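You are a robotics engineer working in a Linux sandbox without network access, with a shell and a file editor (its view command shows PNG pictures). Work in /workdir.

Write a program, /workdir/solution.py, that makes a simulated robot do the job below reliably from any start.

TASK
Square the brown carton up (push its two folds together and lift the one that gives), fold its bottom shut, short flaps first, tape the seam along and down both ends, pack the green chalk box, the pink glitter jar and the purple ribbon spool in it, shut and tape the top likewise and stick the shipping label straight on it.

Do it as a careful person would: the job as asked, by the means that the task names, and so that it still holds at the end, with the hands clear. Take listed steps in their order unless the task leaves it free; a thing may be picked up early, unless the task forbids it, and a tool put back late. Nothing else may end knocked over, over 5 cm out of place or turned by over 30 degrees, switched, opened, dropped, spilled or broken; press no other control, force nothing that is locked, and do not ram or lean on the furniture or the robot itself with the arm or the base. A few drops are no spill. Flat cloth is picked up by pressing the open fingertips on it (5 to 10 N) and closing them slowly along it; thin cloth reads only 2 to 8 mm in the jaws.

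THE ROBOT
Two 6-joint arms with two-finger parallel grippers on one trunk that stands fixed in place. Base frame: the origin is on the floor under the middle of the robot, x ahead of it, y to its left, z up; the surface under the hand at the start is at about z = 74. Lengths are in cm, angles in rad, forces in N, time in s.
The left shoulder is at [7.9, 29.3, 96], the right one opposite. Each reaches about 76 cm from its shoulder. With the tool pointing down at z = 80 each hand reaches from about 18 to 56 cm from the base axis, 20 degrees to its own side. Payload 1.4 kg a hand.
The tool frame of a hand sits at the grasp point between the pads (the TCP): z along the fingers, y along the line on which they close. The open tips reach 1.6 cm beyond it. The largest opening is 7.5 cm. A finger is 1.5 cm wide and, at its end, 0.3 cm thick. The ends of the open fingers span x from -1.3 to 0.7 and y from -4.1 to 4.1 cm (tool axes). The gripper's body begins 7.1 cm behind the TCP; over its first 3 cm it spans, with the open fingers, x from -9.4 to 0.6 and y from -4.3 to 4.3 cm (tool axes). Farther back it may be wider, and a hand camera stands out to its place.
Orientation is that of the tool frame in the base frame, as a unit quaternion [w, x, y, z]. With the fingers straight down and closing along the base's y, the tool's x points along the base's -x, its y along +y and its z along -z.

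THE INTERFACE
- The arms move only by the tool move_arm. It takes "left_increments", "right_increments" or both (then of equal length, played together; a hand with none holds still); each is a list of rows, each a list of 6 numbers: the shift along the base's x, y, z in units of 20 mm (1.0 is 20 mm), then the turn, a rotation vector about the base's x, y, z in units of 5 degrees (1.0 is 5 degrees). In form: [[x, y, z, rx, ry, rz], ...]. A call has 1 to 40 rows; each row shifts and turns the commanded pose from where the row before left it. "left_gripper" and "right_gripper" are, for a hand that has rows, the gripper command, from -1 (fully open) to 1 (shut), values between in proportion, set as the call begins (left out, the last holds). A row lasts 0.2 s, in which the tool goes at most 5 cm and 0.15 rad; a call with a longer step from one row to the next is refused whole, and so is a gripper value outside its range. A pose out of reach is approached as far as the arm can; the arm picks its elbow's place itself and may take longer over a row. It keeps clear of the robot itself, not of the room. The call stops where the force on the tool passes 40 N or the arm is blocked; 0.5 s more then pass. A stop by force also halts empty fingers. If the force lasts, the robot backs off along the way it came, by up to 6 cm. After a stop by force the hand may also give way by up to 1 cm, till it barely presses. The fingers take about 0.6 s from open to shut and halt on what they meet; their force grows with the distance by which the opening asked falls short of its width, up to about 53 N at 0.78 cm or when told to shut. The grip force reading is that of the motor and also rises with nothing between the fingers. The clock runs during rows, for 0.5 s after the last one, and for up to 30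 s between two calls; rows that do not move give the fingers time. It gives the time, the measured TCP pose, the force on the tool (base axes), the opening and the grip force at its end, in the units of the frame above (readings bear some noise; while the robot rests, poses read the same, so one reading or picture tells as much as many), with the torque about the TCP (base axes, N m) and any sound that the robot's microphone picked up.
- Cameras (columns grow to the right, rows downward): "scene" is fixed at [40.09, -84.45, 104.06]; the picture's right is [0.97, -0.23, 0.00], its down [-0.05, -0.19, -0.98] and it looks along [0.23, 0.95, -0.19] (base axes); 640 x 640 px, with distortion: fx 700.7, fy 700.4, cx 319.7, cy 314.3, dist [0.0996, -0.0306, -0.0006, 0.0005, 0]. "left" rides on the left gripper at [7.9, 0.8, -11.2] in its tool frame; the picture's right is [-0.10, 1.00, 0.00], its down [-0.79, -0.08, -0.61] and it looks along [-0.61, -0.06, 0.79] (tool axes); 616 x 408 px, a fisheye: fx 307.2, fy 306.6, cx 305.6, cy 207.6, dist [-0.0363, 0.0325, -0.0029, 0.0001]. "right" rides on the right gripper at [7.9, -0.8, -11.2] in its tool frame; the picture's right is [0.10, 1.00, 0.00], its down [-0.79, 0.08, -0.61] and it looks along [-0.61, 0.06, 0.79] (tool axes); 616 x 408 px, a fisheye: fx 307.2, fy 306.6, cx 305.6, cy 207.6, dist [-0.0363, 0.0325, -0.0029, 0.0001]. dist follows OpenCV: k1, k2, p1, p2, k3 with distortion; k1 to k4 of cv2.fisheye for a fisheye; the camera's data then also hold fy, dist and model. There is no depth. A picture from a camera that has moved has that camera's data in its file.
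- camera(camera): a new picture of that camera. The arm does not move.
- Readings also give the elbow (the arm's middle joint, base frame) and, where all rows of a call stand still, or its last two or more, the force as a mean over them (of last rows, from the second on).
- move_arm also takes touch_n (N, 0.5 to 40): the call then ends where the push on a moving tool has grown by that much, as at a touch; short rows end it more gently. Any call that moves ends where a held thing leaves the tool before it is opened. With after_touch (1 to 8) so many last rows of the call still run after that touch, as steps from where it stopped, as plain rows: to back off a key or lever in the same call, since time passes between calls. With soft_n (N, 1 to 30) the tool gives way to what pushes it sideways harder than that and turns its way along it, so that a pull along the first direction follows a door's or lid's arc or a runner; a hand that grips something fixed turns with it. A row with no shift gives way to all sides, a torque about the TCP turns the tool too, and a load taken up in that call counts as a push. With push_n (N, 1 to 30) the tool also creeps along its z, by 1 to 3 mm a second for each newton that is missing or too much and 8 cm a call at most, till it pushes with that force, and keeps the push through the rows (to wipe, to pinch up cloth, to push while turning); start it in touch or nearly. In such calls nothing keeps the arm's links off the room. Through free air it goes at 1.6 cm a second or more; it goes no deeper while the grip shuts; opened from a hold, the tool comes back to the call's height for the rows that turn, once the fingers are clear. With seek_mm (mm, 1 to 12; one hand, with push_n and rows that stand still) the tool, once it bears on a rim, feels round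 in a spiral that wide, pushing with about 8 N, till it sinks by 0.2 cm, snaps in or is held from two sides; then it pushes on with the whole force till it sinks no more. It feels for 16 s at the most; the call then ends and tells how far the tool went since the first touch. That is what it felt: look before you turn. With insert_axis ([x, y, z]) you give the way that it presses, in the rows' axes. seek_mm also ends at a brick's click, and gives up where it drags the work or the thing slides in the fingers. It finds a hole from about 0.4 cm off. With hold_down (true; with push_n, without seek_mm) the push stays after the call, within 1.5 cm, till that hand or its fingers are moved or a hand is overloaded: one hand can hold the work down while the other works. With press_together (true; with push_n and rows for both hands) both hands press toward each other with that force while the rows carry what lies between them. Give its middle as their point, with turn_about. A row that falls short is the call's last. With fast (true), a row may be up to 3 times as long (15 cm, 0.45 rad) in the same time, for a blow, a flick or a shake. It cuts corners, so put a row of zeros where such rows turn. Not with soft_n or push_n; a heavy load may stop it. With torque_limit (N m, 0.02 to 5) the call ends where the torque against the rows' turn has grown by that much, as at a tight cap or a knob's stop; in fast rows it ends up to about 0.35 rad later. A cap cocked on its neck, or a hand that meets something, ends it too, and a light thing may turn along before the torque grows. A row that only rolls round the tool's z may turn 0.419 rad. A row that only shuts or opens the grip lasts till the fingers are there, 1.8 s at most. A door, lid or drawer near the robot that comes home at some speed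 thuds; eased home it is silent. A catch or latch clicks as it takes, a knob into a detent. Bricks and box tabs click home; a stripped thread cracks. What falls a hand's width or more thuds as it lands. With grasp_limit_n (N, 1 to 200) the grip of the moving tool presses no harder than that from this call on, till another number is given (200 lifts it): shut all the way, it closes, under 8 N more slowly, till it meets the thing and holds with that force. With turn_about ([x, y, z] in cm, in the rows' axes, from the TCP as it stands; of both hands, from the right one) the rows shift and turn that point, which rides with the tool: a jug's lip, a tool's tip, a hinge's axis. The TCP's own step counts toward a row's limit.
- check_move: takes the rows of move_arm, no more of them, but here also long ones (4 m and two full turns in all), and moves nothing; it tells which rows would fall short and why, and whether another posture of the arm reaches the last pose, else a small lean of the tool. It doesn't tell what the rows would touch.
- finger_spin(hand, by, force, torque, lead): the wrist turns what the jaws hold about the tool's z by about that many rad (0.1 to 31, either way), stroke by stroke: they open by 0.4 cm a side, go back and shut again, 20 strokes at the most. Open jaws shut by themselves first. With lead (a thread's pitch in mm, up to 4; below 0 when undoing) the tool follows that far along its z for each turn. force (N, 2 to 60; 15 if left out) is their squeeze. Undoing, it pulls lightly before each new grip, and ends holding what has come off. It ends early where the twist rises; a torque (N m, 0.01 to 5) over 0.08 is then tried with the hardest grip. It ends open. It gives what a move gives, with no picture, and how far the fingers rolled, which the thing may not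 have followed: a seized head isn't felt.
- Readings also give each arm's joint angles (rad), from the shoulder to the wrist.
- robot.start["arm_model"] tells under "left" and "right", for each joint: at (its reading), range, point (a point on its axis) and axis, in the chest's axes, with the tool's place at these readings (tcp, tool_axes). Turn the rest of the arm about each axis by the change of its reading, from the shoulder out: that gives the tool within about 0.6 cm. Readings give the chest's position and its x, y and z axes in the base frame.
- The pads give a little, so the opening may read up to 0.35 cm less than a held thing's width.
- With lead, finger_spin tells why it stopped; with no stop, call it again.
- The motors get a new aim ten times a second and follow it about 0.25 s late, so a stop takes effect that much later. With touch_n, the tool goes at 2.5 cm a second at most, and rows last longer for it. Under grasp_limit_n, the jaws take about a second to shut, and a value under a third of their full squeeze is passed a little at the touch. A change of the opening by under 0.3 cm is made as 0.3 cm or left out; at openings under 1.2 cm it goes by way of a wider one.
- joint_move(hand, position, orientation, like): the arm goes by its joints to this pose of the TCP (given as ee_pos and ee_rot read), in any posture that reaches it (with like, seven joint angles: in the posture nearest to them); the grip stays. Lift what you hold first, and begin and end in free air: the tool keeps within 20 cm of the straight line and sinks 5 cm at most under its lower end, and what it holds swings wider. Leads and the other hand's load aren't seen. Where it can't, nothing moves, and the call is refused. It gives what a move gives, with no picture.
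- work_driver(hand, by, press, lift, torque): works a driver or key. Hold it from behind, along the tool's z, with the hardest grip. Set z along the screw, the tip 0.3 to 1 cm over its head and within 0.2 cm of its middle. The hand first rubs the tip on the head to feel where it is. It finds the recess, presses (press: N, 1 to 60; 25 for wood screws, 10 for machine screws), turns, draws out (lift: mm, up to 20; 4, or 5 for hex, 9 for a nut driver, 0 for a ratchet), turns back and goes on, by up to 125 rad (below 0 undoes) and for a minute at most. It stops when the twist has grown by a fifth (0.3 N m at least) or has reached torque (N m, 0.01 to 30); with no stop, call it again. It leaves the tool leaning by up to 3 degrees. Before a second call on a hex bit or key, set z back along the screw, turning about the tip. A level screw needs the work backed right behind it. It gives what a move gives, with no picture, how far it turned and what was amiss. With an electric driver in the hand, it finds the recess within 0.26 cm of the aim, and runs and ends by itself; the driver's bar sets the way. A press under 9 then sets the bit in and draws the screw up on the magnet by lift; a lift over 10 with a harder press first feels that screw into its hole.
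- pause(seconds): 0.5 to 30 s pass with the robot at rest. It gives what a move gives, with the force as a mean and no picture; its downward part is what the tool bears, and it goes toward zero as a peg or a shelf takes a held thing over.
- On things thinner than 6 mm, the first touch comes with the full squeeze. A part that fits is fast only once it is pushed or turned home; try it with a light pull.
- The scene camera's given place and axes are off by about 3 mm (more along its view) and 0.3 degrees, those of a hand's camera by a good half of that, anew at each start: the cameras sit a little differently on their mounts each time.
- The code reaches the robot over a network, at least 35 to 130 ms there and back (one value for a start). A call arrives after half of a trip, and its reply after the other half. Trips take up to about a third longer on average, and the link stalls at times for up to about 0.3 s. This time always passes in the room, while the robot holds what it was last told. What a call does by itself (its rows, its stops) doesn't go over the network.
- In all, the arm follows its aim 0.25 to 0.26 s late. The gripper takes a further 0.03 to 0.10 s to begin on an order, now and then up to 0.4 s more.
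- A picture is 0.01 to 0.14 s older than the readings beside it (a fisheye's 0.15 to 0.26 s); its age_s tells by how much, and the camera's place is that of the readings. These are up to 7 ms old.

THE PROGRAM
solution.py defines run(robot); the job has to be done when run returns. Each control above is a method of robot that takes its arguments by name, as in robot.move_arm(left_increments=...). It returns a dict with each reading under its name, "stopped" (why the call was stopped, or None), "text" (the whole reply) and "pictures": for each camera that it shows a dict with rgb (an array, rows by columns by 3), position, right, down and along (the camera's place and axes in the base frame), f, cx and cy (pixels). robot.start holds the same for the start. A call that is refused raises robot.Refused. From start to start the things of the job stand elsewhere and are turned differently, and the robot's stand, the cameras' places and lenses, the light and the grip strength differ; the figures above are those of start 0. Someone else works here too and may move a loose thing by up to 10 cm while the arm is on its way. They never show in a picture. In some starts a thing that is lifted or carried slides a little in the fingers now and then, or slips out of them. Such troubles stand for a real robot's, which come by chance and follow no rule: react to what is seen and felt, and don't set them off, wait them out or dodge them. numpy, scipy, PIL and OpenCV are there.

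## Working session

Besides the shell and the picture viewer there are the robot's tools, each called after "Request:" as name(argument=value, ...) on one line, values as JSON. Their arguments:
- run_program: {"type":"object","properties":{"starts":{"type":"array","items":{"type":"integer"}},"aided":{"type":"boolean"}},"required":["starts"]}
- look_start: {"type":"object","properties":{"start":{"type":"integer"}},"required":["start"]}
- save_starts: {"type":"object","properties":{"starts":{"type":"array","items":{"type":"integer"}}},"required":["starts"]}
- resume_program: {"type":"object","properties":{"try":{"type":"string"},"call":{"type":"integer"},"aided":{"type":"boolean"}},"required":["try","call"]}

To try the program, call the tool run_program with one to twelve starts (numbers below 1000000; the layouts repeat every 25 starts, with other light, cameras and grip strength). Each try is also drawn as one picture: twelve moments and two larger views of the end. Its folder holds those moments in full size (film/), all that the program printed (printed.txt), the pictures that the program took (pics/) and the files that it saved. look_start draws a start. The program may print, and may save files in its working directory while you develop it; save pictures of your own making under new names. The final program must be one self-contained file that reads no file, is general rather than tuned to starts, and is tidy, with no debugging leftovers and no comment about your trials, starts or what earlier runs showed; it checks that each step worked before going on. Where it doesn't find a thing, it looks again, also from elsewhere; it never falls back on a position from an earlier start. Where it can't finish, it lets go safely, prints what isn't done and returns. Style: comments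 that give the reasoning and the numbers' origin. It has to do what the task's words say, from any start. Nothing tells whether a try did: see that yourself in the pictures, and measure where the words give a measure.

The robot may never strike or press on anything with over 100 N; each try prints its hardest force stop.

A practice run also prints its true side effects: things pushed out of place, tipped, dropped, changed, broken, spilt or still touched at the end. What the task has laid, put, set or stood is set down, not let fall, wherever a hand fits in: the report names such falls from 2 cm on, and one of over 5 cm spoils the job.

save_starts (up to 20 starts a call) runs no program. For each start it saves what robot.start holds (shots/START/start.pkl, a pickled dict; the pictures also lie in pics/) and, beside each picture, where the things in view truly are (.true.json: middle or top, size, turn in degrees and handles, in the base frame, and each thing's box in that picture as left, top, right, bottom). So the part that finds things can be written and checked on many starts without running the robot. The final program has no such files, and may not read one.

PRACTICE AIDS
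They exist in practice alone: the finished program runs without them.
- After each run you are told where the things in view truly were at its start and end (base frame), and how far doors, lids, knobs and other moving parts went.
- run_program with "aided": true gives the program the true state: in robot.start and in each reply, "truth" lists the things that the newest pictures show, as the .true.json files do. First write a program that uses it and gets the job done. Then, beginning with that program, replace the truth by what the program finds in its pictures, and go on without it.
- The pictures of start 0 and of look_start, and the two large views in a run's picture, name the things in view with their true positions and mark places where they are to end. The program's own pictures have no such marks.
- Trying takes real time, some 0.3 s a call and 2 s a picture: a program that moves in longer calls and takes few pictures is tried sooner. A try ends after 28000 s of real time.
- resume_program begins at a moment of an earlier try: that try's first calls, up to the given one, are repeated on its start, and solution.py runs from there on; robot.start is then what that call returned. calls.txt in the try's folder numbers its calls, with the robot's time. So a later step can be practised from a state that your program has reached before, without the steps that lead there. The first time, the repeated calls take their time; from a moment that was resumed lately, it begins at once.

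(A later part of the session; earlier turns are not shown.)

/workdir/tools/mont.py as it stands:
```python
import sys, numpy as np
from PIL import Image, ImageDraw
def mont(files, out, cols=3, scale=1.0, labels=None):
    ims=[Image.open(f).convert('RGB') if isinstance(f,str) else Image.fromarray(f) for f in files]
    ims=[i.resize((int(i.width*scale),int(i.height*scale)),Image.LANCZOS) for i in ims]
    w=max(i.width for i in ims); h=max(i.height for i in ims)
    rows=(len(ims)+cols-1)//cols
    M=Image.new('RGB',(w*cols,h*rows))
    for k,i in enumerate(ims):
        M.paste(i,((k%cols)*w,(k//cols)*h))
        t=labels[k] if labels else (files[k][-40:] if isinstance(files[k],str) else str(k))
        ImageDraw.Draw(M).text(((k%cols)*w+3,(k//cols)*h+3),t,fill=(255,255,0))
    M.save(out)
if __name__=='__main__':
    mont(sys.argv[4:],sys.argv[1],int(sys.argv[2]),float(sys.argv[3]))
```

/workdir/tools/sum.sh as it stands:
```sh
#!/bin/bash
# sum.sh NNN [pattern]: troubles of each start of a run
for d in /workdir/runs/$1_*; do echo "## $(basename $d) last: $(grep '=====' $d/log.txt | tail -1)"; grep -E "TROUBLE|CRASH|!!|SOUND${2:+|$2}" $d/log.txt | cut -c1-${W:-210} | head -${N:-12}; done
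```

```bash
cd /workdir; N=14 tools/sum.sh 088 2>&1 | grep -A14 -E "start10[467]|start110" | cut -c1-200 | head -70
```

```text
## 088_start104 last: ===== 9 tape its top
  !! margin 59 left 0.01 [ 0.6  1.5  0.3  1.2  2.1 -1.7]
  !! margin 63 left 0.01 [ 0.6  1.5  0.3  1.2  2.1 -1.7]
TROUBLE missed the glitter jar ['pack_item:take_item(rig, "left", name, PACKING_LEA', 'take_item:raise Trouble(f"missed the {name}")']
TROUBLE the roller is off its way ['tape_seam:lay(-AT_WALL, -0.9, -10, 5, 0)', 'lay:raise Trouble("the roller is off its way']
TROUBLE the tape does not stick ['tape_seam:lay(-AT_WALL, TAIL, -10, 5, 0, rest=2)', 'lay:raise Trouble("the tape does not stick")']
TROUBLE stopped in row 4 (right hand): the held thing left the tool; the commanded pose is now the measured one ['tape_seam:travel(rig, "right", top @ gun_tool(-15,', 'travel:return rig.play({side: pa
  !! margin 630 right -0.46 [-1.1  1.4  0.2  1.5  1.4 -1.4]
  SOUND 632 ['thud']
TROUBLE stopped in row 2 (right hand): the arm was blocked (hand on something outside); the commanded pose is now the measured one ['move_gun:take_gun(rig, CARRY_GRIP)', 'take_gun:rig.settle("right")'
## 088_start105 last: ===== 4 fold its bottom
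  !! margin 96 right -0.34 [-0.6  1.4  0.2  1.4  1.4 -1. ]
  !! margin 100 right -0.33 [-0.6  1.4  0.2  1.3  1.4 -1. ]
TROUBLE stopped in row 2 (right hand): the arm was blocked (hand on something outside); the commanded pose is now the measured one ['move_gun:take_gun(rig, CARRY_GRIP)', 'take_gun:rig.go("right", gun 
TROUBLE row 4 (row 4: the arm would meet the other arm; short by 1.3 cm and 0.017 rad) ['fold_short:rig.play({side: [at(side, angle) for ang']
--
## 088_start106 last: ===== 7 pack it
TROUBLE stopped in row 2 (right hand): the force on the tool passed its limit at 40 N (the readings are from after the stop); the commanded pose is now the me ['square_up:both(x, down, pushes={"left":
  !! margin 201 right -0.11 [ 0.2  1.   0.2  1.6  1.2 -0.7]
  !! margin 203 right -0.05 [ 0.2  1.   0.2  1.6  1.3 -0.6]
TROUBLE the glitter jar is not to be found ['pack_item:take_item(rig, "left", name, PACKING_LEA', 'take_item:item, grip = close_in(rig, side, name, c', 'close_in:if alike(find(rig, name, side), before
TROUBLE the glitter jar is not to be found ['pack_item:take_item(rig, "left", name, PACKING_LEA', 'take_item:item, grip = close_in(rig, side, name, c', 'close_in:if alike(find(rig, name, side), before
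TROUBLE the glitter jar is not to be found ['pack_item:take_item(rig, "left", name, PACKING_LEA', 'take_item:item, grip = close_in(rig, side, name, c', 'close_in:if alike(find(rig, name, side), before
TROUBLE the glitter jar is not to be found ['pack_item:take_item(rig, "left", name, PACKING_LEA', 'take_item:item, grip = close_in(rig, side, name, c', 'close_in:if alike(find(rig, name, side), before
## 088_start107 last: ===== 9 tape its top
  !! margin 76 right -0.86 [-0.1  1.2  0.6  1.4  1.6  2.9]
  !! margin 78 right -0.74 [-0.1  1.2  0.6  1.4  1.6  2.8]
TROUBLE stopped in row 2 (right hand): the force on the tool passed its limit at 40 N (the readings are from after the stop); the commanded pose is now the me ['square_up:both(x, down, pushes={"left":
TROUBLE stopped in row 2 (right hand): the force on the tool passed its limit at 40 N (the readings are from after the stop); the commanded pose is now the me ['square_up:both(x, down, pushes={"left":
TROUBLE the tape does not stick ['tape_seam:lay(AT_WALL, TAIL, 55, -5, 0)', 'lay:raise Trouble("the tape does not stick")']
TROUBLE the roller is off its way ['tape_seam:lay(9.3, ROLLER - 0.3, 55, 0.3, 5.5)', 'lay:raise Trouble("the roller is off its way']
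TROUBLE the roller is off its way ['tape_seam:lay(9.3, ROLLER - 0.3, 55, 0.3, 5.5)', 'lay:raise Trouble("the roller is off its way']
TROUBLE the roller is off its way ['tape_seam:lay(9.3, ROLLER - 0.3, 55, 0.3, 5.5)', 'lay:raise Trouble("the roller is off its way']
TROUBLE the roller is off its way ['tape_seam:lay(9.3, ROLLER - 0.3, 55, 0.3, 5.5)', 'lay:raise Trouble("the roller is off its way']
## 088_start109 last: ===== 2 square the carton
  !! margin 108 right -0.08 [-0.3  1.4  0.4  1.6  0.8 -0.5]
  !! margin 109 right -0.14 [-0.3  1.5  0.2  1.7  0.8 -0.5]
  !! margin 114 right -0.1 [-0.3  1.6  0.2  1.6  0.8 -0.5]
  !! margin 115 right -0.05 [-0.3  1.6  0.2  1.6  0.8 -0.5]
--
## 088_start110 last: ===== 7 pack it
  SOUND 55 ['thud']
TROUBLE the chalk box is not to be found ['pack_item:take_item(rig, "left", name, PACKING_LEA', 'take_item:item, grip = close_in(rig, side, name, c', 'close_in:if alike(find(rig, name, side), before, 
TROUBLE the chalk box is not to be found ['pack_item:take_item(rig, "left", name, PACKING_LEA', 'take_item:item, grip = close_in(rig, side, name, c', 'close_in:if alike(find(rig, name, side), before, 
TROUBLE the chalk box is not to be found ['pack_item:take_item(rig, "left", name, PACKING_LEA', 'take_item:item, grip = close_in(rig, side, name, c', 'close_in:if alike(find(rig, name, side), before, 
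TROUBLE the chalk box is not to be found ['pack_item:take_item(rig, "left", name, PACKING_LEA', 'take_item:item, grip = close_in(rig, side, name, c', 'close_in:if alike(find(rig, name, side), before, 
## 088_start111 last: ===== 1 make room
  !! margin 80 right -0.71 [-0.6  1.4  0.2  1.4  1.4 -1.3]
  !! margin 84 right -0.71 [-0.6  1.4  0.2  1.4  1.4 -1.3]
  !! margin 85 right -0.68 [-0.6  1.5  0.2  1.3  1.4 -1.3]
TROUBLE missed the gun's handle ['move_gun:take_gun(rig, CARRY_GRIP)', 'take_gun:raise Trouble("missed the gun\'s handle")']
  !! margin 99 right -0.71 [-0.6  1.4  0.2  1.4  1.4 -1.3]
  !! margin 103 right -0.7 [-0.6  1.4  0.2  1.4  1.4 -1.3]
  !! margin 104 right -0.68 [-0.6  1.5  0.2  1.3  1.4 -1.3]
TROUBLE missed the gun's handle ['move_gun:take_gun(rig, CARRY_GRIP)', 'take_gun:raise Trouble("missed the gun\'s handle")']
```

```bash
cd /workdir; head -60 runs/088_start110/log.txt | cut -c1-190
```

```text
  sees flat carton [ 46.7 -25.4  74.1] 0.9 3
calibration 17 0.45 [ 45.7 -26.1  74.1]
  sees leaflet [ 71.2 -30.6  14. ] 0.59 20
  sees feeder [60.3 13.2 26.3] 0.82 20
  sees gun [ 64.9 -56.   16.7] 0.72 20
  sees chalk box [ 47.4   8.2 -13.3] 0.67 20
  sees ribbon spool [41.7 20.5  0. ] 0.65 20
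  sees glitter jar [34.5 12.2  0. ] 0.57 20
offset [-1.6 -0.2  0. ]
CKPT 1 39 76.8
===== 1 make room
  place to fold and tape [ 47.5 -13.  137. ] 1.17
  place to fold and tape [ 50.  -17.5 137. ] 1.11
  place to pack [36. -4. 40.] 1.11
  stand 26 90 left [135, 1]
  place to square the carton [ 42.  -28.   74.1] 0.98
  hover chalk box [ 0.2  0.1 -0.6] 0.75
#47 chalk box l tip 45.6 8.7 74.6 lag -0.1 -0.1 -0.1 (0 0 0) F (2 0 2) g 5.16
    chalk box in box 33.6 0.2 -8.3 tilt 0 in hand 3.2 0.3 -0.3
  moves chalk box left [ 47.7   8.2 -13.9] [32. 30. 20.] 3
  SOUND 55 ['thud']
  place to lay the gun [ 64.5 -53.8  36. ] 1.11
  place to lay the gun aside [ 56. -72.  12.] 0.7
  sees gun [ 64.4 -55.9  16.3] 0.74 2
  hover gun [0.7 0.6 2.4] 0.78
#65 gun r tip 42.5 -59.1 74.9 lag 0.0 0.1 -0.1 (0 0 0) F (2 -1 3) g 2.18
    gun centre off -0.7 -0.2 0.0 yaw 18.0 tilt 1
    gun centre off -0.8 -0.1 -0.0 yaw 11.0 tilt 1
  sees gun [ 55.7 -72.7  11.8] 0.71 2
CKPT 2 75 169.6
===== 2 square the carton
  sees flat carton [ 45.9 -26.4  74.2] 0.92 3
  #80 flat [ 45.8 -26.2  74. ] err [-0.  -0.1  0.1] 2
  sees flat carton [ 44.5 -27.3  73.9] 0.93 3
  #94 flat [ 44.4 -27.1  74.3] err [0.  0.1 0.6] 2
  sees flat carton [ 43.5 -27.8  73. ] 0.93 3
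  #109 flat [ 43.4 -27.6  73.8] err [-0.   0.1  0.7] 2
  STOP 110 row 3 (row 3: the arm would meet the other arm; short by 0.6 cm and 0.017 rad)
#119 table l tip 48.4 -10.0 73.9 lag -0.1 0.0 0.7 (0 0 0) F (0 0 5) g 0.0
#119 table r tip 38.7 -45.4 74.4 lag 0.4 -0.3 1.2 (0 -1 0) F (-4 2 6) g 0.58
{'left': array([18.3,  0.1, -0.1]), 'right': array([-18.4,  -0.5,   0.4])}
#120 touch l tip 48.4 -10.0 73.9 lag -0.1 0.0 0.7 (0 0 0) F (3 -1 5) g 0.0
#120 touch r tip 39.3 -44.4 74.4 lag 0.4 -1.6 1.2 (-1 -1 -1) F (-2 -8 6) g 0.6
{'left': array([18.3,  0.1, -0.1]), 'right': array([-17.3,  -0.8,   0.4])}
#121 push l tip 48.8 -10.0 73.9 lag 0.3 0.1 0.7 (-1 0 0) F (4 19 4) g 0.0
#121 push r tip 39.3 -43.4 74.3 lag 0.4 -0.6 1.1 (0 0 -1) F (-4 -18 7) g 0.48
{'left': array([18.4, -0.3, -0.1]), 'right': array([-16.3,  -0.5,   0.3])}
  ERR 122 right [0.068, -0.005, 0.039, 0.127] arc
#122 arc 10 l tip 48.7 -10.5 73.9 lag 0.2 -0.5 0.7 (-2 -1 0) F (13 11 0) g 0.0
#122 arc 10 r tip 38.4 -43.6 75.8 lag -0.2 0.4 -0.4 (0 1 1) F (-3 -16 -2) g 0.48
      wall 7.4 B 0,0,0,0 T 0,-,0,0
#123 arc 22 l tip 48.4 -10.7 73.9 lag -0.0 -0.7 0.7 (-2 -1 -1) F (6 12 1) g 0.0
#123 arc 22 r tip 38.7 -43.0 78.7 lag -0.1 0.2 -0.1 (0 1 0) F (-2 -17 0) g 0.53
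      wall 19.7 B 0,0,0,0 T 0,-,0,0
#124 arc 40 l tip 48.5 -10.8 73.9 lag 0.0 -0.7 0.7 (-2 -1 -1) F (0 11 3) g 0.0
#124 arc 40 r tip 39.3 -40.9 82.5 lag -0.1 0.2 0.3 (0 0 0) F (-2 -14 5) g 0.55
      wall 37.8 B 0,0,0,0 T 0,-,0,0
#125 arc 60 l tip 48.5 -10.7 74.0 lag -0.0 -0.7 0.8 (-2 0 -1) F (10 -2 3) g 0.0
#125 arc 60 r tip 40.6 -37.6 85.6 lag 0.1 -0.2 0.5 (1 0 0) F (1 -8 3) g 0.6
      wall 56.3 B 0,0,0,0 T 0,-,0,0
```

```bash
cd /workdir; sed -n 45,60p runs/088_start110/calls.txt | cut -c1-200; ls runs/088_start110/ runs/088_start110/pics | head -80 | tr '\n' ' '
```

```text
45 116.4 s move_arm
46 118.0 s move_arm
47 120.4 s move_arm
48 121.7 s move_arm
49 124.2 s move_arm
50 125.2 s move_arm
51 126.2 s move_arm
52 127.2 s move_arm
53 128.3 s move_arm
54 129.9 s move_arm
55 131.3 s move_arm
56 133.2 s move_arm
57 140.2 s move_arm
58 140.3 s camera
59 144.7 s move_arm
60 144.8 s camera
runs/088_start110/: calls.txt ckpt_1.pkl ckpt_2.pkl ckpt_3.pkl ckpt_4.pkl ckpt_5.pkl ckpt_6.pkl ckpt_7.pkl film film.png log.txt pics printed.txt see_140.pkl see_155.pkl see_168.pkl see_187.pkl see_202.pkl see_217.pkl see_279.pkl see_294.pkl see_309.pkl see_322.pkl see_359.pkl see_396.pkl see_433.pkl solution.py survey.pkl tape0.pkl  runs/088_start110/pics: 000_left.json 000_left.png 000_right.json 000_right.png 000_scene.json 000_scene.png 001_left.json 001_left.png 002_right.json 002_right.png 004_scene.json 004_scene.png 006_right.json 006_right.png 009_right.json 009_right.png 011_right.json 011_right.png 014_right.json 014_right.png 017_right.json 017_right.png 019_right.json 019_right.png 022_right.json 022_right.png 024_right.json 024_right.png 029_left.json 029_left.png 031_left.json 031_left.png 034_left.json 034_left.png 036_left.json 036_left.png 039_left.json 039_left.png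 041_left.json 041_left.png 044_left.json 044_left.png 047_left.json 047_left.png 050_scene.json 050_scene.png 053_left.json 053_left.png 
```

```bash
cd /workdir; rm -f view/a.png; python3 tools/mont.py view/a.png 2 0.9 runs/088_start110/pics/000_scene.png runs/088_start110/pics/050_scene.png >/dev/null; cat tools/dry.py | head -60; grep -n "TABLE_HALF" src/*.py | head; sed -n 1,131p src/30_calib.py
```

```text
exec(open('/workdir/tools/dev.py').read())
class Fake:
    n=0; truth={}; ever={}
    def pause(s,**k): return {}
def _dry_send(self,told,gaps=None,**o):
    for s in told:
        a=self.arms[s]; a.read=a.joints(a.aim)[0]
        if gaps and gaps.get(s) is not None: self.reply[s+'_finger_gap']=max(gaps[s],GRIPGAP.get(s,0))
    self.robot.n+=1; ROWS[0]+=len(told[s])
GRIPGAP={}; ROWS=[0]
Rig.send=_dry_send
def _dry_play(self,paths,gaps=None,*a,**o):
    out=''
    for s,P in paths.items():
        m=min(self.arms[s].joints(p)[1] for p in P); d=clearances(self,s,(gaps or {}).get(s))
        D=np.min([d(inverse(s,p)[0]) for p in P[::2]+P[-1:]],0); names=['ahead','arm']+list({**FIXED,**self.room})
        bad=[f'{n}={v:.1f}' for n,v in zip(names,D) if v<DRY_MIN[0] and n not in DRY_IGNORE]
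        if m<DRY_MIN[1] or bad: out+=f' {s[0]} m={m:.2f} '+' '.join(bad)
        F=np.asarray((o.get('pushes') or (a and a[0]) or {}).get(s,self.arms[s].push),float); q=inverse(s,P[-1])[0]; e=(self.arms[s].load(q,F)/STIFFNESS)[:4]
        if np.abs(e).max()>0.105: out+=f' {s[0]} e={np.round(e,2).tolist()}'
    if out:
        import inspect; f=[x for x in inspect.stack()[1:7] if x.function not in('go','shift','grip','travel','_dry_play','rise')][0]
        print(f'  dry#{self.robot.n} {f.function}:{f.lineno}',out)
    return _play(self,paths,gaps,*a,**o)
DRY_MIN=[0.5,0.03]; DRY_IGNORE={'table'}
Rig.play=_dry_play
def _folder(run): return sorted(glob.glob(f'/workdir/runs/{run}*'),key=len)[0]
def dry_job(ck):
    run,name=ck.split(':'); n,o=pickle.load(open(_folder(run)+f'/ckpt_{name}.pkl','rb')); job,OFFSET[:],ever=_rich(o)
    job.rig.robot=Fake(); job.rig.sounds=''; job.rig.robot.ever=ever; return job
def old_rig(ck):
    run,name=ck.split(':'); n,o=pickle.load(open(_folder(run)+f'/ckpt_{name}.pkl','rb')); rig,S=_rich(o)
    rig.robot=Fake(); rig.things={}; rig.scene_error=Pose()
    for a in rig.arms.values(): a.holds=None
    return rig
def st(*a,**k): pass
note0=note
def note(*a):
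    if not (a and (isinstance(a[0],dict) or str(a[0]).startswith("#"))): note0(*a)
true_box=lambda rig: Pose()
showpivots=showbox=checkpoint=dump_views=showgun=showitem=showlabel=showflat=angles_=compare=st
def surveyed(k,run='066'):
    rig=old_rig(f'{run}_start{k}:raw'); V,M=load_views(f'/workdir/runs/{run}_start{k}/survey.pkl',rig.arms); f=f'/tmp/cal2_{run}_{k}.pkl'
    if os.path.exists(f):
        errs,poses,c,rig.scene_error=_rich(pickle.load(open(f,'rb')))
        for a,e in zip(rig.arms.values(),errs): a.error=e
        for v,p in zip(V,poses): v.pose=p
        put(rig,'flat carton',c)
    else:
        assert calibrated(rig,M['carton'],V); pickle.dump(_plain(([a.error for a in rig.arms.values()],[v.pose for v in V],rig.things['flat carton'],rig.scene_error)),open(f,'wb'))
    return rig,V,M['truth']
TRUE={**NAMES,'gun':'blue tape gun','feeder':'shipping label'}
def true_pose(T,n):
    if n=='flat carton': return true_flat(T)
    t=T.get(TRUE.get(n))
    if t is None: return None
    p=flat(*t['centre'][:2],t['yaw']+90*(n=='feeder'))
    return p@Pose((14.15,-5.05,0)) if n=='gun' else p
def topdown(rig,swept=None,marks=(),S=5,zmax=90):
    im=np.full((80*S,150*S,3),255,np.uint8); px=lambda p:(int((60-p[1])*S),int((90-p[0])*S))
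src/25_shapes.py:32:TABLE_HALF = vec(35, 60)
src/25_shapes.py:89:        cover = uniform_filter(colour_map(views, "table", turned), (2 * TABLE_HALF).astype(int) - 1, mode="constant")
src/80_plan.py:16:    return (TABLE_HALF - np.abs(rig.things["table"].inv()(points)[:, :2])).min()
src/80_plan.py:133:        corner = rig.things["table"]((6 - TABLE_HALF[0], TABLE_HALF[1] - 6, 0))


# ---------------------------------------------------------------- the flat carton
# Frame: origin on the table under its middle, x from the raised fold (where the long wall
# lies on top) to the low fold, y along the folds. Sizes are fitted to its outline in pictures.

def flat_outline(slots):
    """Edges of the flat carton's upper face, which slopes from 1.25 cm to 0.76 at the low fold."""
    segments = [((-17, -4.5, 1.25), (-17, 4.5, 1.25), -X), ((17, -4.2, 0.76), (17, 4.2, 0.76), X)]
    for g in (1, -1):
        segments += [((-16.2, 12.12 * g, 1.25), (2.2, 12.12 * g, 1.25), g * Y),
                     ((3.8, 11.8 * g, 1.23), (16.1, 11.8 * g, 0.79), g * Y),
                     ((-16.67, 5.6 * g, 1.25), (-16.67, 11.6 * g, 1.25), -X),
                     ((16.62, 5.4 * g, 0.77), (16.62, 11.3 * g, 0.77), X)]
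        if slots:
            segments += [((2.65, 5.8 * g, 1.25), (2.65, 11.2 * g, 1.25), X),
                         ((3.28, 5.8 * g, 1.24), (3.28, 11.2 * g, 1.24), -X)]
    return sample_edges(segments)


def match_flat(view, carton):
    """Finds the flat carton's outline in one picture, letting the camera move freely about the
    tool. Returns model points, their pixels and the edges' normals, or None."""
    channel, first = view.brown(), view.pose
    pivot, move = first(vec(0, 0, 13)), np.zeros(6)

    def moved(m):
        return first.turned(exp(m[3:]), pivot) + m[:3]

    for reach in (35, 20, 10, 4, 2.5, 2):
        points, outward, along = flat_outline(reach < 5)
        view.pose = moved(move)
        pixels, normals, ok = view.edges(channel, carton(points), outward @ carton.R.T, along @ carton.R.T, reach, 12)
        view.pose = first
        if ok.sum() < 40:
            return None
        points, pixels, normals = points[ok], pixels[ok], normals[ok]

        def misses(m):
            off = ((view.project(carton(points), moved(m)) - pixels) * normals).sum(1)
            return np.r_[off, m[:3] * 0.3, m[3:] * 3]

        move = least_squares(misses, move, loss="cauchy", f_scale=max(0.5, reach / 5), max_nfev=12).x
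    close = np.abs(misses(move)[:-6]) < 1.0
    return (points[close], pixels[close], normals[close]) if close.sum() > 90 else None


def calibrate(rig, carton, matches):
    """Fits both arms' errors and the carton's place to all pictures of it at once. Returns
    whether that worked."""
    # How far each unknown is expected to be off: joint zeros, hand mount, the arm's foot;
    # then the fixed camera (3 mm and 0.3 degrees by its data sheet).
    arm_spread = np.r_[np.radians([1, 1.5, 1.5, 3, 2, 2]), [0.3] * 3, np.radians([0.5] * 3), [0.25] * 3]
    spread = np.r_[arm_spread, arm_spread, [0.3] * 3, np.radians([0.3] * 3)]

    def misses(u):
        e, place, out = u[:36] * spread, flat(*u[36:]), [u[:36] * 2.5]
        for view, (points, pixels, normals) in matches:
            if view.arm is None:
                pose = view.pose @ Pose(e[30:33], exp(e[33:]))
            else:
                pose = view.placed(e[:15] if view.arm.side == "left" else e[15:30])
            out.append(((view.project(place(points), pose) - pixels) * normals).sum(1) * 0.5)
        return np.concatenate(out)

    u = least_squares(misses, np.r_[np.zeros(36), numbers_of(carton)], max_nfev=10).x
    note("calibration", len(matches), 2 * np.median(np.abs(misses(u)[36:])), u[36:])  # DEV
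    if 2 * np.median(np.abs(misses(u)[36:])) > 1.0:
        return False
    for side, error in zip(SIDES, (u[:30] * spread[:30]).reshape(2, 15)):
        arm = rig.arms[side]
        q = arm.joints(arm.aim)[0]
        arm.error = error
        arm.aim = arm.true_pose(q, arm.flex(q, arm.push))
    rig.scene_error = Pose(u[30:33] * spread[30:33], exp(u[33:36] * spread[33:]))
    put(rig, "flat carton", flat(*u[36:]))
    return True


def survey(rig):
    """Calibrates both arms on the flat carton, and finds everything in the same pictures."""
    # Till the table has been seen, the arms stay 10 cm above it and short of its far side.
    rig.room = {"unseen": (Pose((60, 0, TABLE)), vec(40, 99, 8)), "far side": (Pose((83, 0, TABLE)), vec(20, 99, 28))}
    views = [rig.look(side) for side in SIDES]
    rig.play({side: rig.swing(side, PARK[side]) for side in SIDES})
    for _ in range(3):
        views.append(rig.look("scene"))
        if not recognise(rig, views, "flat carton"):
            find(rig, "flat carton", "right")
        carton = rig.things["flat carton"]
        for side in ("right", "left"):
            # Eight postures with the joints set as differently as can be, visited nearest first.
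            options = vantages(rig, side, carton.p, (30, 38, 46), (10, 30, 50), ("unseen", "flat carton"))
            spread, chosen = vec(2, 1, 1, 1, 1, 0.6), options[:1]
            for _ in range(min(8, len(options)) - 1):
                chosen.append(max(options, key=lambda a: min(np.linalg.norm((a[0] - b[0]) * spread) for b in chosen)))
            while chosen:
                nearest = np.argmin([np.abs(q - rig.arms[side].read).max() for q, _, _ in chosen])
                views.append(look_from(rig, side, chosen.pop(nearest)[2]))
            park(rig, side)
        views.append(rig.look("scene"))
        if calibrated(rig, carton, views):
            break
        views = []
    else:
        raise Trouble("the arms could not be calibrated")
    take_stock(rig, views)
    dump_views('survey.pkl', views, carton=carton, truth=rig.robot.ever)  # DEV


def calibrated(rig, carton, views):
    """Whether all views agree to a pixel after calibration; they don't if the carton was moved."""
    # Only the slots between the flaps tell its two ends apart.
    options = [(turned, [(view, match) for view in views if (match := match_flat(view, turned))])
               for turned in (carton, carton @ Pose(R=rot(Z, 180)))]
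    carton, matches = max(options, key=lambda option: sum(len(match[0]) for _, match in option[1]))
    if len(matches) < 0.7 * len(views) or not calibrate(rig, carton, matches):
        return False
    for view in views:
        view.pose = view.placed(view.arm.error) if view.arm else view.pose @ rig.scene_error
    return True


def take_stock(rig, views):
    rig.things["table"] = search_table(views)
    unknown = {name: rig.room.pop(name) for name in ("unseen", "far side")}
    for name in ("leaflet", "feeder", "gun", "chalk box", "ribbon spool", "glitter jar"):
        if not recognise(rig, views, name):
            rig.room.update(unknown)
            find(rig, name, "left")
            rig.room = {name: block for name, block in rig.room.items() if name not in unknown}
```

View /workdir/view/a.png

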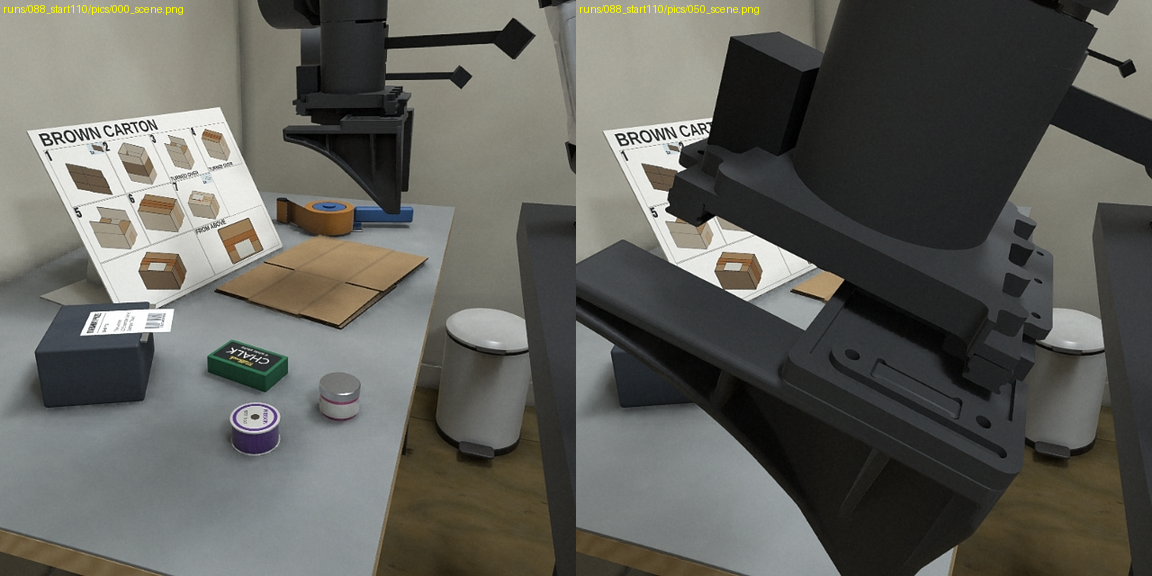

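```bash
cd /workdir; cat src/25_shapes.py; cat tools/dev.py; sed -n 60,80p tools/dry.py
```

```text
# ---------------------------------------------------------------- the things on the table
# Each has its origin on the table; the sizes (cm) are measured in calibrated pictures.

def cuboid(low, high):
    return np.array([(x, y, z) for x in (low[0], high[0]) for y in (low[1], high[1]) for z in (low[2], high[2])], float)


def drum(radius, low, high):
    return np.vstack([circle(radius, low), circle(radius, high)])


ITEMS = {"chalk box": vec(8.8, 5.2, 2.4), "glitter jar": vec(4.6, 4.6, 3.6), "ribbon spool": vec(5.2, 5.2, 2.8)}
LABEL = cuboid((-5, -3.1, 7.5), (5, 3.1, 7.5))
SHAPES = {
    "flat carton": [(cuboid((-16.7, -12, 0.5), (16.7, 12, 1.1)), "card")],
    "gun": [(drum(5.5, 0.5, 5.3) + (-10.5, 6.2, 0), "orange"), (circle(3.75, 5.3) + (-10.5, 6.2, 0), "blue"),
            (cuboid((-29.8, 2.3, 1.3), (-17, 4.4, 4.5)), "blue")],
    "chalk box": [(cuboid((-4.4, -2.6, 0), (4.4, 2.6, 2.4)), "green"), (cuboid((-3.9, -2.1, 2.4), (3.9, 2.1, 2.4)), None)],
    "feeder": [(cuboid((-1.4, -6, 0), (9.2, 6, 7.3)), "slate"), (LABEL, "white")],  # under the label's middle, x away from the robot
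    "leaflet": [(np.array([(x, y, z) for x, z in ((0, 0), (13.4, 26.5)) for y in (-21, 21)]), "white")],
}
# To search for each: a colour of it, that colour's middle in its frame and width, and headings to try.
CLUES = {"flat carton": ("card", (0, 0, 1), 24, (0, 45, 90, 135)), "gun": ("orange", (-10.5, 6.2, 4.5), 10, range(0, 360, 30)),
         "chalk box": ("green", (0, 0, 1.8), 7, (0, 45, 90, 135)), "feeder": ("slate", (4, 0, 5), 12, (-40, 0, 40)),
         "leaflet": ("white", (3, 0, 6), 24, (0,))}
# The block that each takes up, in its own frame.
BLOCKS = {"flat carton": (Pose((0, 0, 0.65)), vec(17, 12.1, 0.65)), "gun": (Pose((-14.2, 5.1, 2.9)), vec(15.7, 6.6, 2.9)),
          "feeder": (Pose((2.1, 0, 3.8)), vec(7.2, 6, 3.8)), "leaflet": (Pose((7.6, 0, 12.8), rot(Y, 26.8)), vec(1, 21, 15)),
          **{name: (Pose(size[2] / 2 * Z), size / 2) for name, size in ITEMS.items()}}
TABLE_HALF = vec(35, 60)
EVERYWHERE = vec(20, -90), vec(95, 45)


def posed(pose, parts):
    return [(pose(points), colour) for points, colour in parts]


def refine(views, name, guesses):
    """The pose, near the guesses, in which a thing's shape fits the views best, and how well."""
    points = np.vstack([points for points, _ in SHAPES[name]])
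    middle = (points.min(0) + points.max(0)) / 2
    centres = np.array([guess(middle) for guess in guesses])
    radius = 1.1 * np.linalg.norm(points - middle, axis=1).max() + 2 + np.ptp(centres, axis=0).max() / 2
    patches = patches_of(views, centres.mean(0), radius)
    if not patches:
        return guesses[0], 0.0

    def pose(x, y, yaw):
        return flat(x, y, yaw) @ Pose(-middle * (1, 1, 0))

    numbers, quality = fit(patches, lambda *numbers: posed(pose(*numbers), SHAPES[name]),
                           [numbers_of(guess @ Pose(middle)) for guess in guesses],
                           vec(radius / 8, radius / 8, 10))
    return pose(*numbers), quality


def search_round(views, name, area, taken):
    """The jar is nearly as grey as the table, so both round things are found by the rim of their
    top. The spool's has a purple ring (log B/G over 0.1), the jar's no colour at all."""
    radius = ITEMS[name][0] / 2
    for place, share in rims(views, radius, TABLE + ITEMS[name][2], area):
        top = place + np.vstack([circle(part * radius, 0) for part in (0.2, 0.5, 0.72, 0.8, 0.88)])
        hues = [[view.sample(view.chroma[..., k], top) for k in (0, 1)] for view in views if view.sample(1.0 - view.hidden, top).mean() > 0.6]
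        if hues and all(to_block(vec(*place, 1)[None], *block) > 0 for block in taken):
            purple, colourful = np.median([(np.percentile(hue[1], 85), np.percentile(np.abs(hue), 85)) for hue in hues], 0)
            if purple > 0.06 if name == "ribbon spool" else purple < 0.05 and colourful < 0.12:
                return flat(*place[:2], 0), share
    return None, 0.0


def search(views, name, area=EVERYWHERE, taken=()):
    """Looks for a thing all over an area, but not in the blocks that are taken by others.
    Returns its pose and how well it fits there."""
    if name not in SHAPES:
        return search_round(views, name, area, taken)
    colour, middle, size, headings = CLUES[name]
    found = [refine(views, name, [flat(*place[:2], yaw) @ Pose(vec(-1, -1, 0) * middle) for yaw in headings])
             for place in blots(views, colour, TABLE + middle[2], size, area)]
    return max(found, key=lambda found: found[1], default=(None, 0.0))


def search_table(views):
    """The frame in the middle of the table top: where a rectangle of its size covers most grey."""
    grid, found = table_grid(vec(0, -130), vec(130, 90), 1.0), []
    for yaw in range(-6, 7):
        turned = grid @ rot(Z, yaw).T
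        cover = uniform_filter(colour_map(views, "table", turned), (2 * TABLE_HALF).astype(int) - 1, mode="constant")
        found.append((cover.max(), *turned[np.unravel_index(cover.argmax(), cover.shape)][:2], yaw))
    return flat(*max(found)[1:])
import os,sys,glob,pickle,json
sys.path.insert(0,'/workdir/tools')
_c=os.getcwd(); os.chdir('/tmp')
for _f in sorted(glob.glob('/workdir/src/[0-9]*.py'))+['/workdir/src/dev.py']: exec(compile(open(_f).read(),_f,'exec'))
os.chdir(_c); _log=sys.stdout
import camlib as cl
from mont import mont
def ortho(v, frame, xr, yr, z=0, s=30, step=2):
    xs = np.arange(xr[0], xr[1], 1 / s); ys = np.arange(yr[1], yr[0], -1 / s); gx, gy = np.meshgrid(xs, ys)
    px = v.project(frame(np.column_stack([gx.ravel(), gy.ravel(), np.full(gx.size, z)]))).astype(np.float32).reshape(*gx.shape, 2)
    im = cv2.remap(np.ascontiguousarray(v.rgb), px[..., 0], px[..., 1], cv2.INTER_CUBIC)
    if step:
        for x in range(int(np.ceil(xr[0] / step)) * step, int(xr[1]) + 1, step):
            c = int((x - xr[0]) * s); cv2.putText(im, str(x), (c + 2, 12), 0, 0.4, (255, 255, 0))
            for y in range(int(np.ceil(yr[0] / step)) * step, int(yr[1]) + 1, step):
                r = int((yr[1] - y) * s); cv2.circle(im, (c, r), 1, (0, 255, 0), -1); cv2.putText(im, str(y), (2, r), 0, 0.4, (255, 255, 0))
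    return im
def save(im, name='a'): cv2.imwrite(f'/workdir/view/{name}.png', np.ascontiguousarray(im[..., ::-1]))
def gamma(im, g=0.6): return (255 * (im / 255.0) ** g).astype(np.uint8)
def overlay(patch, parts, size=300):
    k=size/patch.size; im=cv2.resize(cv2.remap(np.ascontiguousarray(patch.view.rgb),patch.source,None,cv2.INTER_CUBIC),(size,size),interpolation=cv2.INTER_CUBIC); im=gamma(im,0.8)
    hid=cv2.resize(cv2.remap(patch.view.hidden,patch.source,None,cv2.INTER_NEAREST),(size,size)); im[hid>0,2]=np.minimum(255,im[hid>0,2].astype(int)+60)
    for pts,c in parts:
        l=(pts-patch.pose.p)@patch.pose.R; px=(l[:,:2]/np.maximum(l[:,2:],2)*patch.focal+patch.size/2+0.5)*k-0.5
        cv2.polylines(im,[cv2.convexHull((16*px).astype(np.int32))],True,(0,255,255) if c else (255,255,0),1,cv2.LINE_AA,4)
    return im
def grid(ims,cols):
    ims=list(ims)+[ims[0]*0]*(-len(ims)%cols); return np.vstack([np.hstack(ims[i:i+cols]) for i in range(0,len(ims),cols)])
def tint_im(patch,c,size=300):
    t=cv2.resize(patch.tint(c),(size,size)); return np.dstack([(127+127*t).astype(np.uint8)]*3)
class StartRobot:
    def __init__(s,k): s.start=pickle.load(open(f'/workdir/shots/{k}/start.pkl','rb'))
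    def camera(s,camera): return s.start
    im=np.full((80*S,150*S,3),255,np.uint8); px=lambda p:(int((60-p[1])*S),int((90-p[0])*S))
    if swept is not None:
        for b in sorted(swept,key=lambda b:-(b[2]-b[3])):
            h=b[2]-b[3]-TABLE
            if h<zmax-TABLE: c=int(np.clip(120+h*9,120,245)); cv2.circle(im,px(b),max(1,int(b[3]*S)),(255,c,c),-1)
    for n,(p,h) in {**rig.room,'table':(rig.things['table'],vec(*TABLE_HALF,0))}.items():
        cv2.polylines(im,[cv2.convexHull(np.array([px(q) for q in p(cuboid(-h,h))],np.int32))],True,(0,0,0),1); cv2.putText(im,n[:5],px(p.p),0,0.4,(0,0,160))
    for p,c in marks: cv2.circle(im,px(p),2,c,-1)
    for g in (1,-1): cv2.circle(im,px((6,30*g)),7*S,(0,0,0))
    for x in range(20,90,10): cv2.putText(im,str(x),px((x,60)),0,0.35,(0,120,0))
    for y in range(-80,60,10): cv2.putText(im,str(y),px((11,y)),0,0.35,(0,120,0))
    return im
def truth_of(k):
    import json; T={}
    for f in glob.glob(f'/workdir/shots/{k}/pics/*.true.json'):
        d=json.load(open(f)); T.update({t['name'].replace('brown carton ',''):t for t in (d if isinstance(d,list) else next(v for v in d.values() if isinstance(v,list)))})
    return T
```

```bash
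cd /workdir; cat src/20_view.py src/22_fit.py
```

```text
# ---------------------------------------------------------------- pictures

# Colours as (log R/G, log B/G) against the grey table, which takes out the light and the
# camera's cast, and the angle (degrees) by which a pixel's hue may differ. Read off pictures.
TINTS = {"card": (0.21, -0.31, 12), "floor": (0.11, -0.38, 25), "orange": (0.42, -0.8, 12), "blue": (-0.47, 0.42, 20),
         "green": (-0.6, -0.27, 20), "purple": (0.25, 0.48, 20), "pink": (0.14, 0.05, 28), "slate": (-0.08, 0.12, 35)}


class View:
    """A picture and its camera: projection both ways, and where each colour is."""

    def __init__(self, picture, arm=None, reading=None):
        self.rgb = np.asarray(picture["rgb"])[..., :3]
        self.focal = vec(picture["f"], picture.get("fy", picture["f"]))
        self.centre = vec(picture["cx"], picture["cy"])
        self.dist = np.array(picture.get("dist", np.zeros(5)), float)
        self.fisheye = picture.get("model") == "fisheye"
        self.pose = Pose(picture["position"], np.column_stack([picture[k] for k in ("right", "down", "along")]))
        self.arm = arm
        if arm is not None:
            self.mount = reading.inv() @ self.pose
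            self.q, self.flex = arm.read, arm.flex(arm.read, arm.push)
            self.pose = self.placed(arm.error)
        self.hidden = np.zeros(self.rgb.shape[:2], np.uint8)
        self.tints = {}

    def placed(self, error):
        return self.arm.true_pose(self.q, self.flex, error) @ self.mount

    def project(self, points, pose=None):
        pose = pose or self.pose
        local, k = (np.atleast_2d(points) - pose.p) @ pose.R, self.dist
        if self.fisheye:
            r = np.hypot(local[:, 0], local[:, 1]) + 1e-9
            t = np.minimum(np.arctan2(r, local[:, 2]), 1.6)
            xy = local[:, :2] * (t * np.polyval([k[3], k[2], k[1], k[0], 1], t * t) / r)[:, None]
        else:
            xy = np.clip(local[:, :2] / np.maximum(local[:, 2:], 1e-3), -1.2, 1.2)
            a, b = xy.T
            r2 = a * a + b * b
            xy = xy * np.polyval([k[4], k[1], k[0], 1], r2)[:, None] + np.column_stack(
                [2 * k[2] * a * b + k[3] * (r2 + 2 * a * a), k[2] * (r2 + 2 * b * b) + 2 * k[3] * a * b])
        return xy * self.focal + self.centre

    def sample(self, channel, points):
        """A channel's values where points appear; nil outside the picture."""
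        return map_coordinates(channel, self.project(points).T[::-1], order=1)

    def hide(self, groups):
        """Marks what the arms cover. groups: lists of balls, each list a convex piece."""
        for balls in groups:
            rays = balls[:, :3] - self.pose.p
            far = np.linalg.norm(rays, axis=1)
            seen = (rays @ self.pose.R[:, 2] > 0.3 * far) & (far > balls[:, 3] + 1)
            if seen.any():
                radii = self.focal[0] * np.tan(np.arcsin(balls[seen, 3] / far[seen]).clip(0, 0.8))
                rims = self.project(balls[seen, :3])[:, None] + radii[:, None, None] * circle(1, 0, 12)[:, :2]
                cv2.fillConvexPoly(self.hidden, cv2.convexHull(rims.reshape(-1, 2).astype(np.int32)), 1)

    def balance(self, last):
        """Measures colours against the table's, or against last where too little of it is in view."""
        rgb = gaussian_filter(self.rgb.astype(np.float32), (0.7, 0.7, 0)) + 3
        spots = table_grid(vec(35, -60), vec(65, 25), 1.0).reshape(-1, 3)
        seen = np.column_stack([self.sample(rgb[..., k] * (1 - self.hidden), spots) for k in range(3)])
        seen = seen[(seen.min(1) > 60) & (seen.max(1) < (1.35 if last is None else 1.12) * (seen / (1 if last is None else last / last[1])).min(1))]
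        self.grey = last
        if len(seen) > 300 or last is None:
            self.grey = np.median(seen[seen[:, 1] > 0.7 * np.percentile(seen[:, 1], 80)], 0) if len(seen) else np.full(3, 140.0)
        rgb /= self.grey
        self.light, self.chroma = rgb[..., 1], np.log(rgb[..., ::2] / rgb[..., 1:2])

    def tint(self, name):
        """For each pixel: 1 where it has that colour, -1 where it has another, 0 where one cannot tell."""
        if name not in self.tints:
            strength = np.linalg.norm(self.chroma, axis=2)
            if name == "white":  # 1.5 times as bright as the table and more; the closing fills in print
                score = 6 * (cv2.morphologyEx(self.light, cv2.MORPH_CLOSE, np.ones((5, 5))) - 1.25 - strength)
            elif name == "table":
                score = np.minimum(25 * (0.09 - strength), 6 * np.minimum(self.light - 0.45, 1.3 - self.light))
            else:
                *colour, spread = TINTS[name]
                along, across = (self.chroma @ np.array([colour, (-colour[1], colour[0])]).T / np.dot(colour, colour)).transpose(2, 0, 1)
                off = np.degrees(np.abs(np.arctan2(across, along)))
                score = np.minimum(4 * along - (3 if name == "orange" else 2), 3 * (1 - off / spread))
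                if name == "slate":
                    score = np.minimum(score, 8 * (0.7 - self.light))
            black = (self.light < 0.5) & (strength < 0.09) | (self.light < 0.1)  # grippers, print, the lens's rim
            self.tints[name] = np.where(black | (self.hidden > 0), 0, np.clip(score, -1, 1)).astype(np.float32)
        return self.tints[name]

    def edges(self, channel, points, outward, along, reach, least):
        """For points on a model's edges: the pixel within reach px where channel drops most
        on the way out, the edge's normal in the picture, and whether the drop is over least."""
        pixels = self.project(points)
        tangent = self.project(points + 0.1 * along) - pixels
        normal = tangent[:, ::-1] * (1, -1) / (np.linalg.norm(tangent, axis=1)[:, None] + 1e-9)
        normal *= np.sign(((self.project(points + 0.1 * outward) - pixels) * normal).sum(1))[:, None]
        t = np.arange(-reach - 2, reach + 2.01, 0.5)
        track = pixels[:, None] + normal[:, None] * t[None, :, None]
        values = map_coordinates(channel, [track[..., 1], track[..., 0]], order=1, cval=np.nan)
        drop = np.nan_to_num(values[:, :-4] - values[:, 4:])
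        i, rows = np.clip(drop.argmax(1), 1, drop.shape[1] - 2), np.arange(len(points))
        a, b, c = drop[rows, i - 1], drop[rows, i], drop[rows, i + 1]
        offset = t[i + 2] + 0.5 * np.clip((a - c) / (2 * (a - 2 * b + c) - 1e-9), -1, 1)
        return pixels + normal * offset[:, None], normal, b > least

    def brown(self):
        """Red less blue: high on card, about nil on the grey table and on the card's dark edges."""
        rgb = self.rgb.astype(np.float32)
        return gaussian_filter(rgb[..., 0] - rgb[..., 2], 0.7)


def sample_edges(segments, spacing=0.7):
    """(start, end, outward) segments as points with their outward and along directions."""
    points, outward, along = [], [], []
    for a, b, out in segments:
        a, b = np.asarray(a, float), np.asarray(b, float)
        for t in np.linspace(0, 1, int(np.linalg.norm(b - a) / spacing) + 2):
            points.append(a + t * (b - a))
            outward.append(out)
            along.append(unit(b - a))
    return np.array(points), np.array(outward, float), np.array(along)


def table_grid(low, high, step, z=TABLE):
    """Points on a level, as an array by x and y."""
    x, y = np.meshgrid(np.arange(low[0], high[0], step), np.arange(low[1], high[1], step), indexing="ij")
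    return np.stack([x, y, np.full_like(x, z)], axis=2)


def circle(radius, z, count=24):
    turn = np.linspace(0, 360, count, endpoint=False)
    return np.column_stack([radius * cosd(turn), radius * sind(turn), np.full(count, z)])


# ---------------------------------------------------------------- fitting models to pictures
# A model is a list of convex parts, (corner points, colour), the nearer ones last.

class Patch:
    """The part of a picture round a thing, redrawn as a pinhole camera aimed at it would see it,
    so that straight edges are straight."""

    def __init__(self, view, centre, radius):
        ray = centre - view.pose.p
        half = np.tan(np.arcsin(min(radius / np.linalg.norm(ray), 0.75)))
        self.view, self.pose = view, Pose(view.pose.p, axes(ray, x=view.pose.R[:, 0]))
        self.size = int(np.clip(2 * half * view.focal[0], 150, 330))
        self.focal = self.size / 2 / half
        u, v = np.meshgrid(*[(np.arange(self.size) - self.size / 2) / self.focal] * 2)
        source = view.project(self.pose(np.column_stack([u.ravel(), v.ravel(), np.ones(u.size)])))
        self.source, self.tints = source.reshape(self.size, self.size, 2).astype(np.float32), {}

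    def tint(self, name):
        if name not in self.tints:
            self.tints[name] = cv2.remap(self.view.tint(name), self.source, None, cv2.INTER_LINEAR)
        return self.tints[name]

    def masks(self, parts):
        """For each colour, the pixels in which the model shows it."""
        colours = list({colour for _, colour in parts})
        canvas = np.zeros((self.size, self.size), np.uint8)
        for points, colour in parts:
            local = (points - self.pose.p) @ self.pose.R
            pixels = local[:, :2] / np.maximum(local[:, 2:], 2) * self.focal + self.size / 2
            cv2.fillConvexPoly(canvas, cv2.convexHull((16 * pixels).astype(np.int32)), colours.index(colour) + 1, shift=4)
        return {colour: (canvas == k + 1).view(np.uint8) for k, colour in enumerate(colours) if colour}

    def evidence(self, parts):
        return sum(cv2.mean(self.tint(colour), mask)[0] * cv2.countNonZero(mask) for colour, mask in self.masks(parts).items())


def agreement(patches, parts):
    """Of all pixels that have a colour in the model or in the pictures, the share that has it in both."""
    both = either = 0
    for patch in patches:
        masks = patch.masks(parts)
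        near = cv2.dilate(sum(masks.values()), np.ones((patch.size // 10,) * 2, np.uint8)) > 0
        for colour, mask in masks.items():
            tint = patch.tint(colour)
            both += ((tint > 0) & (mask > 0)).sum()
            either += ((tint > 0) & near | (tint < 0) & (mask > 0)).sum()
    return both / (either + 100)


def fit(patches, model, guesses, steps):
    """The numbers for which model(*numbers) best covers its colours, and how well it then agrees.
    Every guess is improved a little, the best one to the end."""
    def improve(start, scale, tries):
        found = minimize(lambda u: -sum(patch.evidence(model(*u * steps)) for patch in patches), start, method="Nelder-Mead",
                         options={"initial_simplex": start + scale * np.vstack([0 * start, np.eye(len(start))]),
                                  "maxfev": tries * len(start), "xatol": 0.01, "fatol": np.inf})
        return found.fun, found.x

    best = min((improve(np.divide(guess, steps), 1, 15) for guess in guesses), key=lambda found: found[0])[1]
    for scale in (-1, 0.3):
        best = improve(best, scale, 40)[1]
    return best * steps, agreement(patches, model(*best * steps))


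def patches_of(views, centre, radius, count=4):
    """Patches from the nearest views that show centre and much of what is round it."""
    spots = centre + np.vstack([circle(0.2 * radius, 0, 8), circle(0.5 * radius, 0, 8)])
    shown = {view: view.sample(1.0 - view.hidden, spots).mean() for view in views}
    views = sorted((view for view in views if shown[view] > 0.4), key=lambda view: np.linalg.norm(view.pose.p - centre) / shown[view] ** 2)
    return [Patch(view, centre, radius) for view in views[:count]]


def colour_map(views, colour, grid):
    """The mean evidence of a colour on a grid of points, over the views that see each."""
    seen = np.array([view.sample(view.tint(colour), grid.reshape(-1, 3)) for view in views])
    return (seen.sum(0) / (np.abs(seen).sum(0) + 0.3)).reshape(grid.shape[:2])


def peaks(grid, score, apart, least):
    """The grid points, best first, that have the highest score within apart steps."""
    found = np.argwhere((score == maximum_filter(score, int(apart))) & (score > least))
    return [(grid[i, j], score[i, j]) for i, j in sorted(found, key=lambda peak: -score[tuple(peak)])]


def blots(views, colour, z, size, area):
    """The three likeliest places where a blot of a colour and about that size lies on a level."""
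    step = min(1.0, size / 12)
    grid = table_grid(*area, step, z)
    score = gaussian_filter(np.maximum(colour_map(views, colour, grid), 0), size / 3 / step, mode="constant")
    return [place for place, _ in peaks(grid, score, size / step, max(0.02, 0.3 * score.max()))[:3]]


def rims(views, radius, z, area):
    """The places where a level circle of that radius follows edges in the views, light on dark
    or dark on light, each with the share of the circle that does."""
    step = 0.12  # a pixel at the usual distance
    grid, reach = table_grid(*area, step, z), int(radius / step) + 3
    offsets = step * (np.arange(-reach, reach + 1)[:, None] + 1j * np.arange(-reach, reach + 1))
    ring = np.exp(-((np.abs(offsets) - radius) / step) ** 2)
    ring /= ring.sum()
    # Doubled angles make the sense of an edge immaterial.
    normals, total, weight = ring * np.exp(-2j * np.angle(offsets)), 0, 0.3
    for view in views:
        light, seen = (view.sample(channel, grid.reshape(-1, 3)).reshape(grid.shape[:2]) for channel in (view.light, 1.0 - view.hidden))
        along_x, along_y = np.gradient(gaussian_filter(np.log(light + 0.05), 0.8))
        # A step of 3 % in brightness, about the grain's height, counts half.
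        edges = (along_x + 1j * along_y) ** 2 / (along_x ** 2 + along_y ** 2 + 0.012 ** 2) * (minimum_filter(seen, 5) > 0.99)
        # Pictures taken from different postures agree to about 0.3 cm.
        score = fftconvolve(edges, normals, "same").real
        total = total + 0.2 * score + 0.8 * maximum_filter(score, 3 if len(views) < 3 else 7).clip(0)
        weight = weight + fftconvolve(seen, ring, "same")
    return peaks(grid, gaussian_filter(total / weight, 1.5), radius / step, 0.2)[:8]
```

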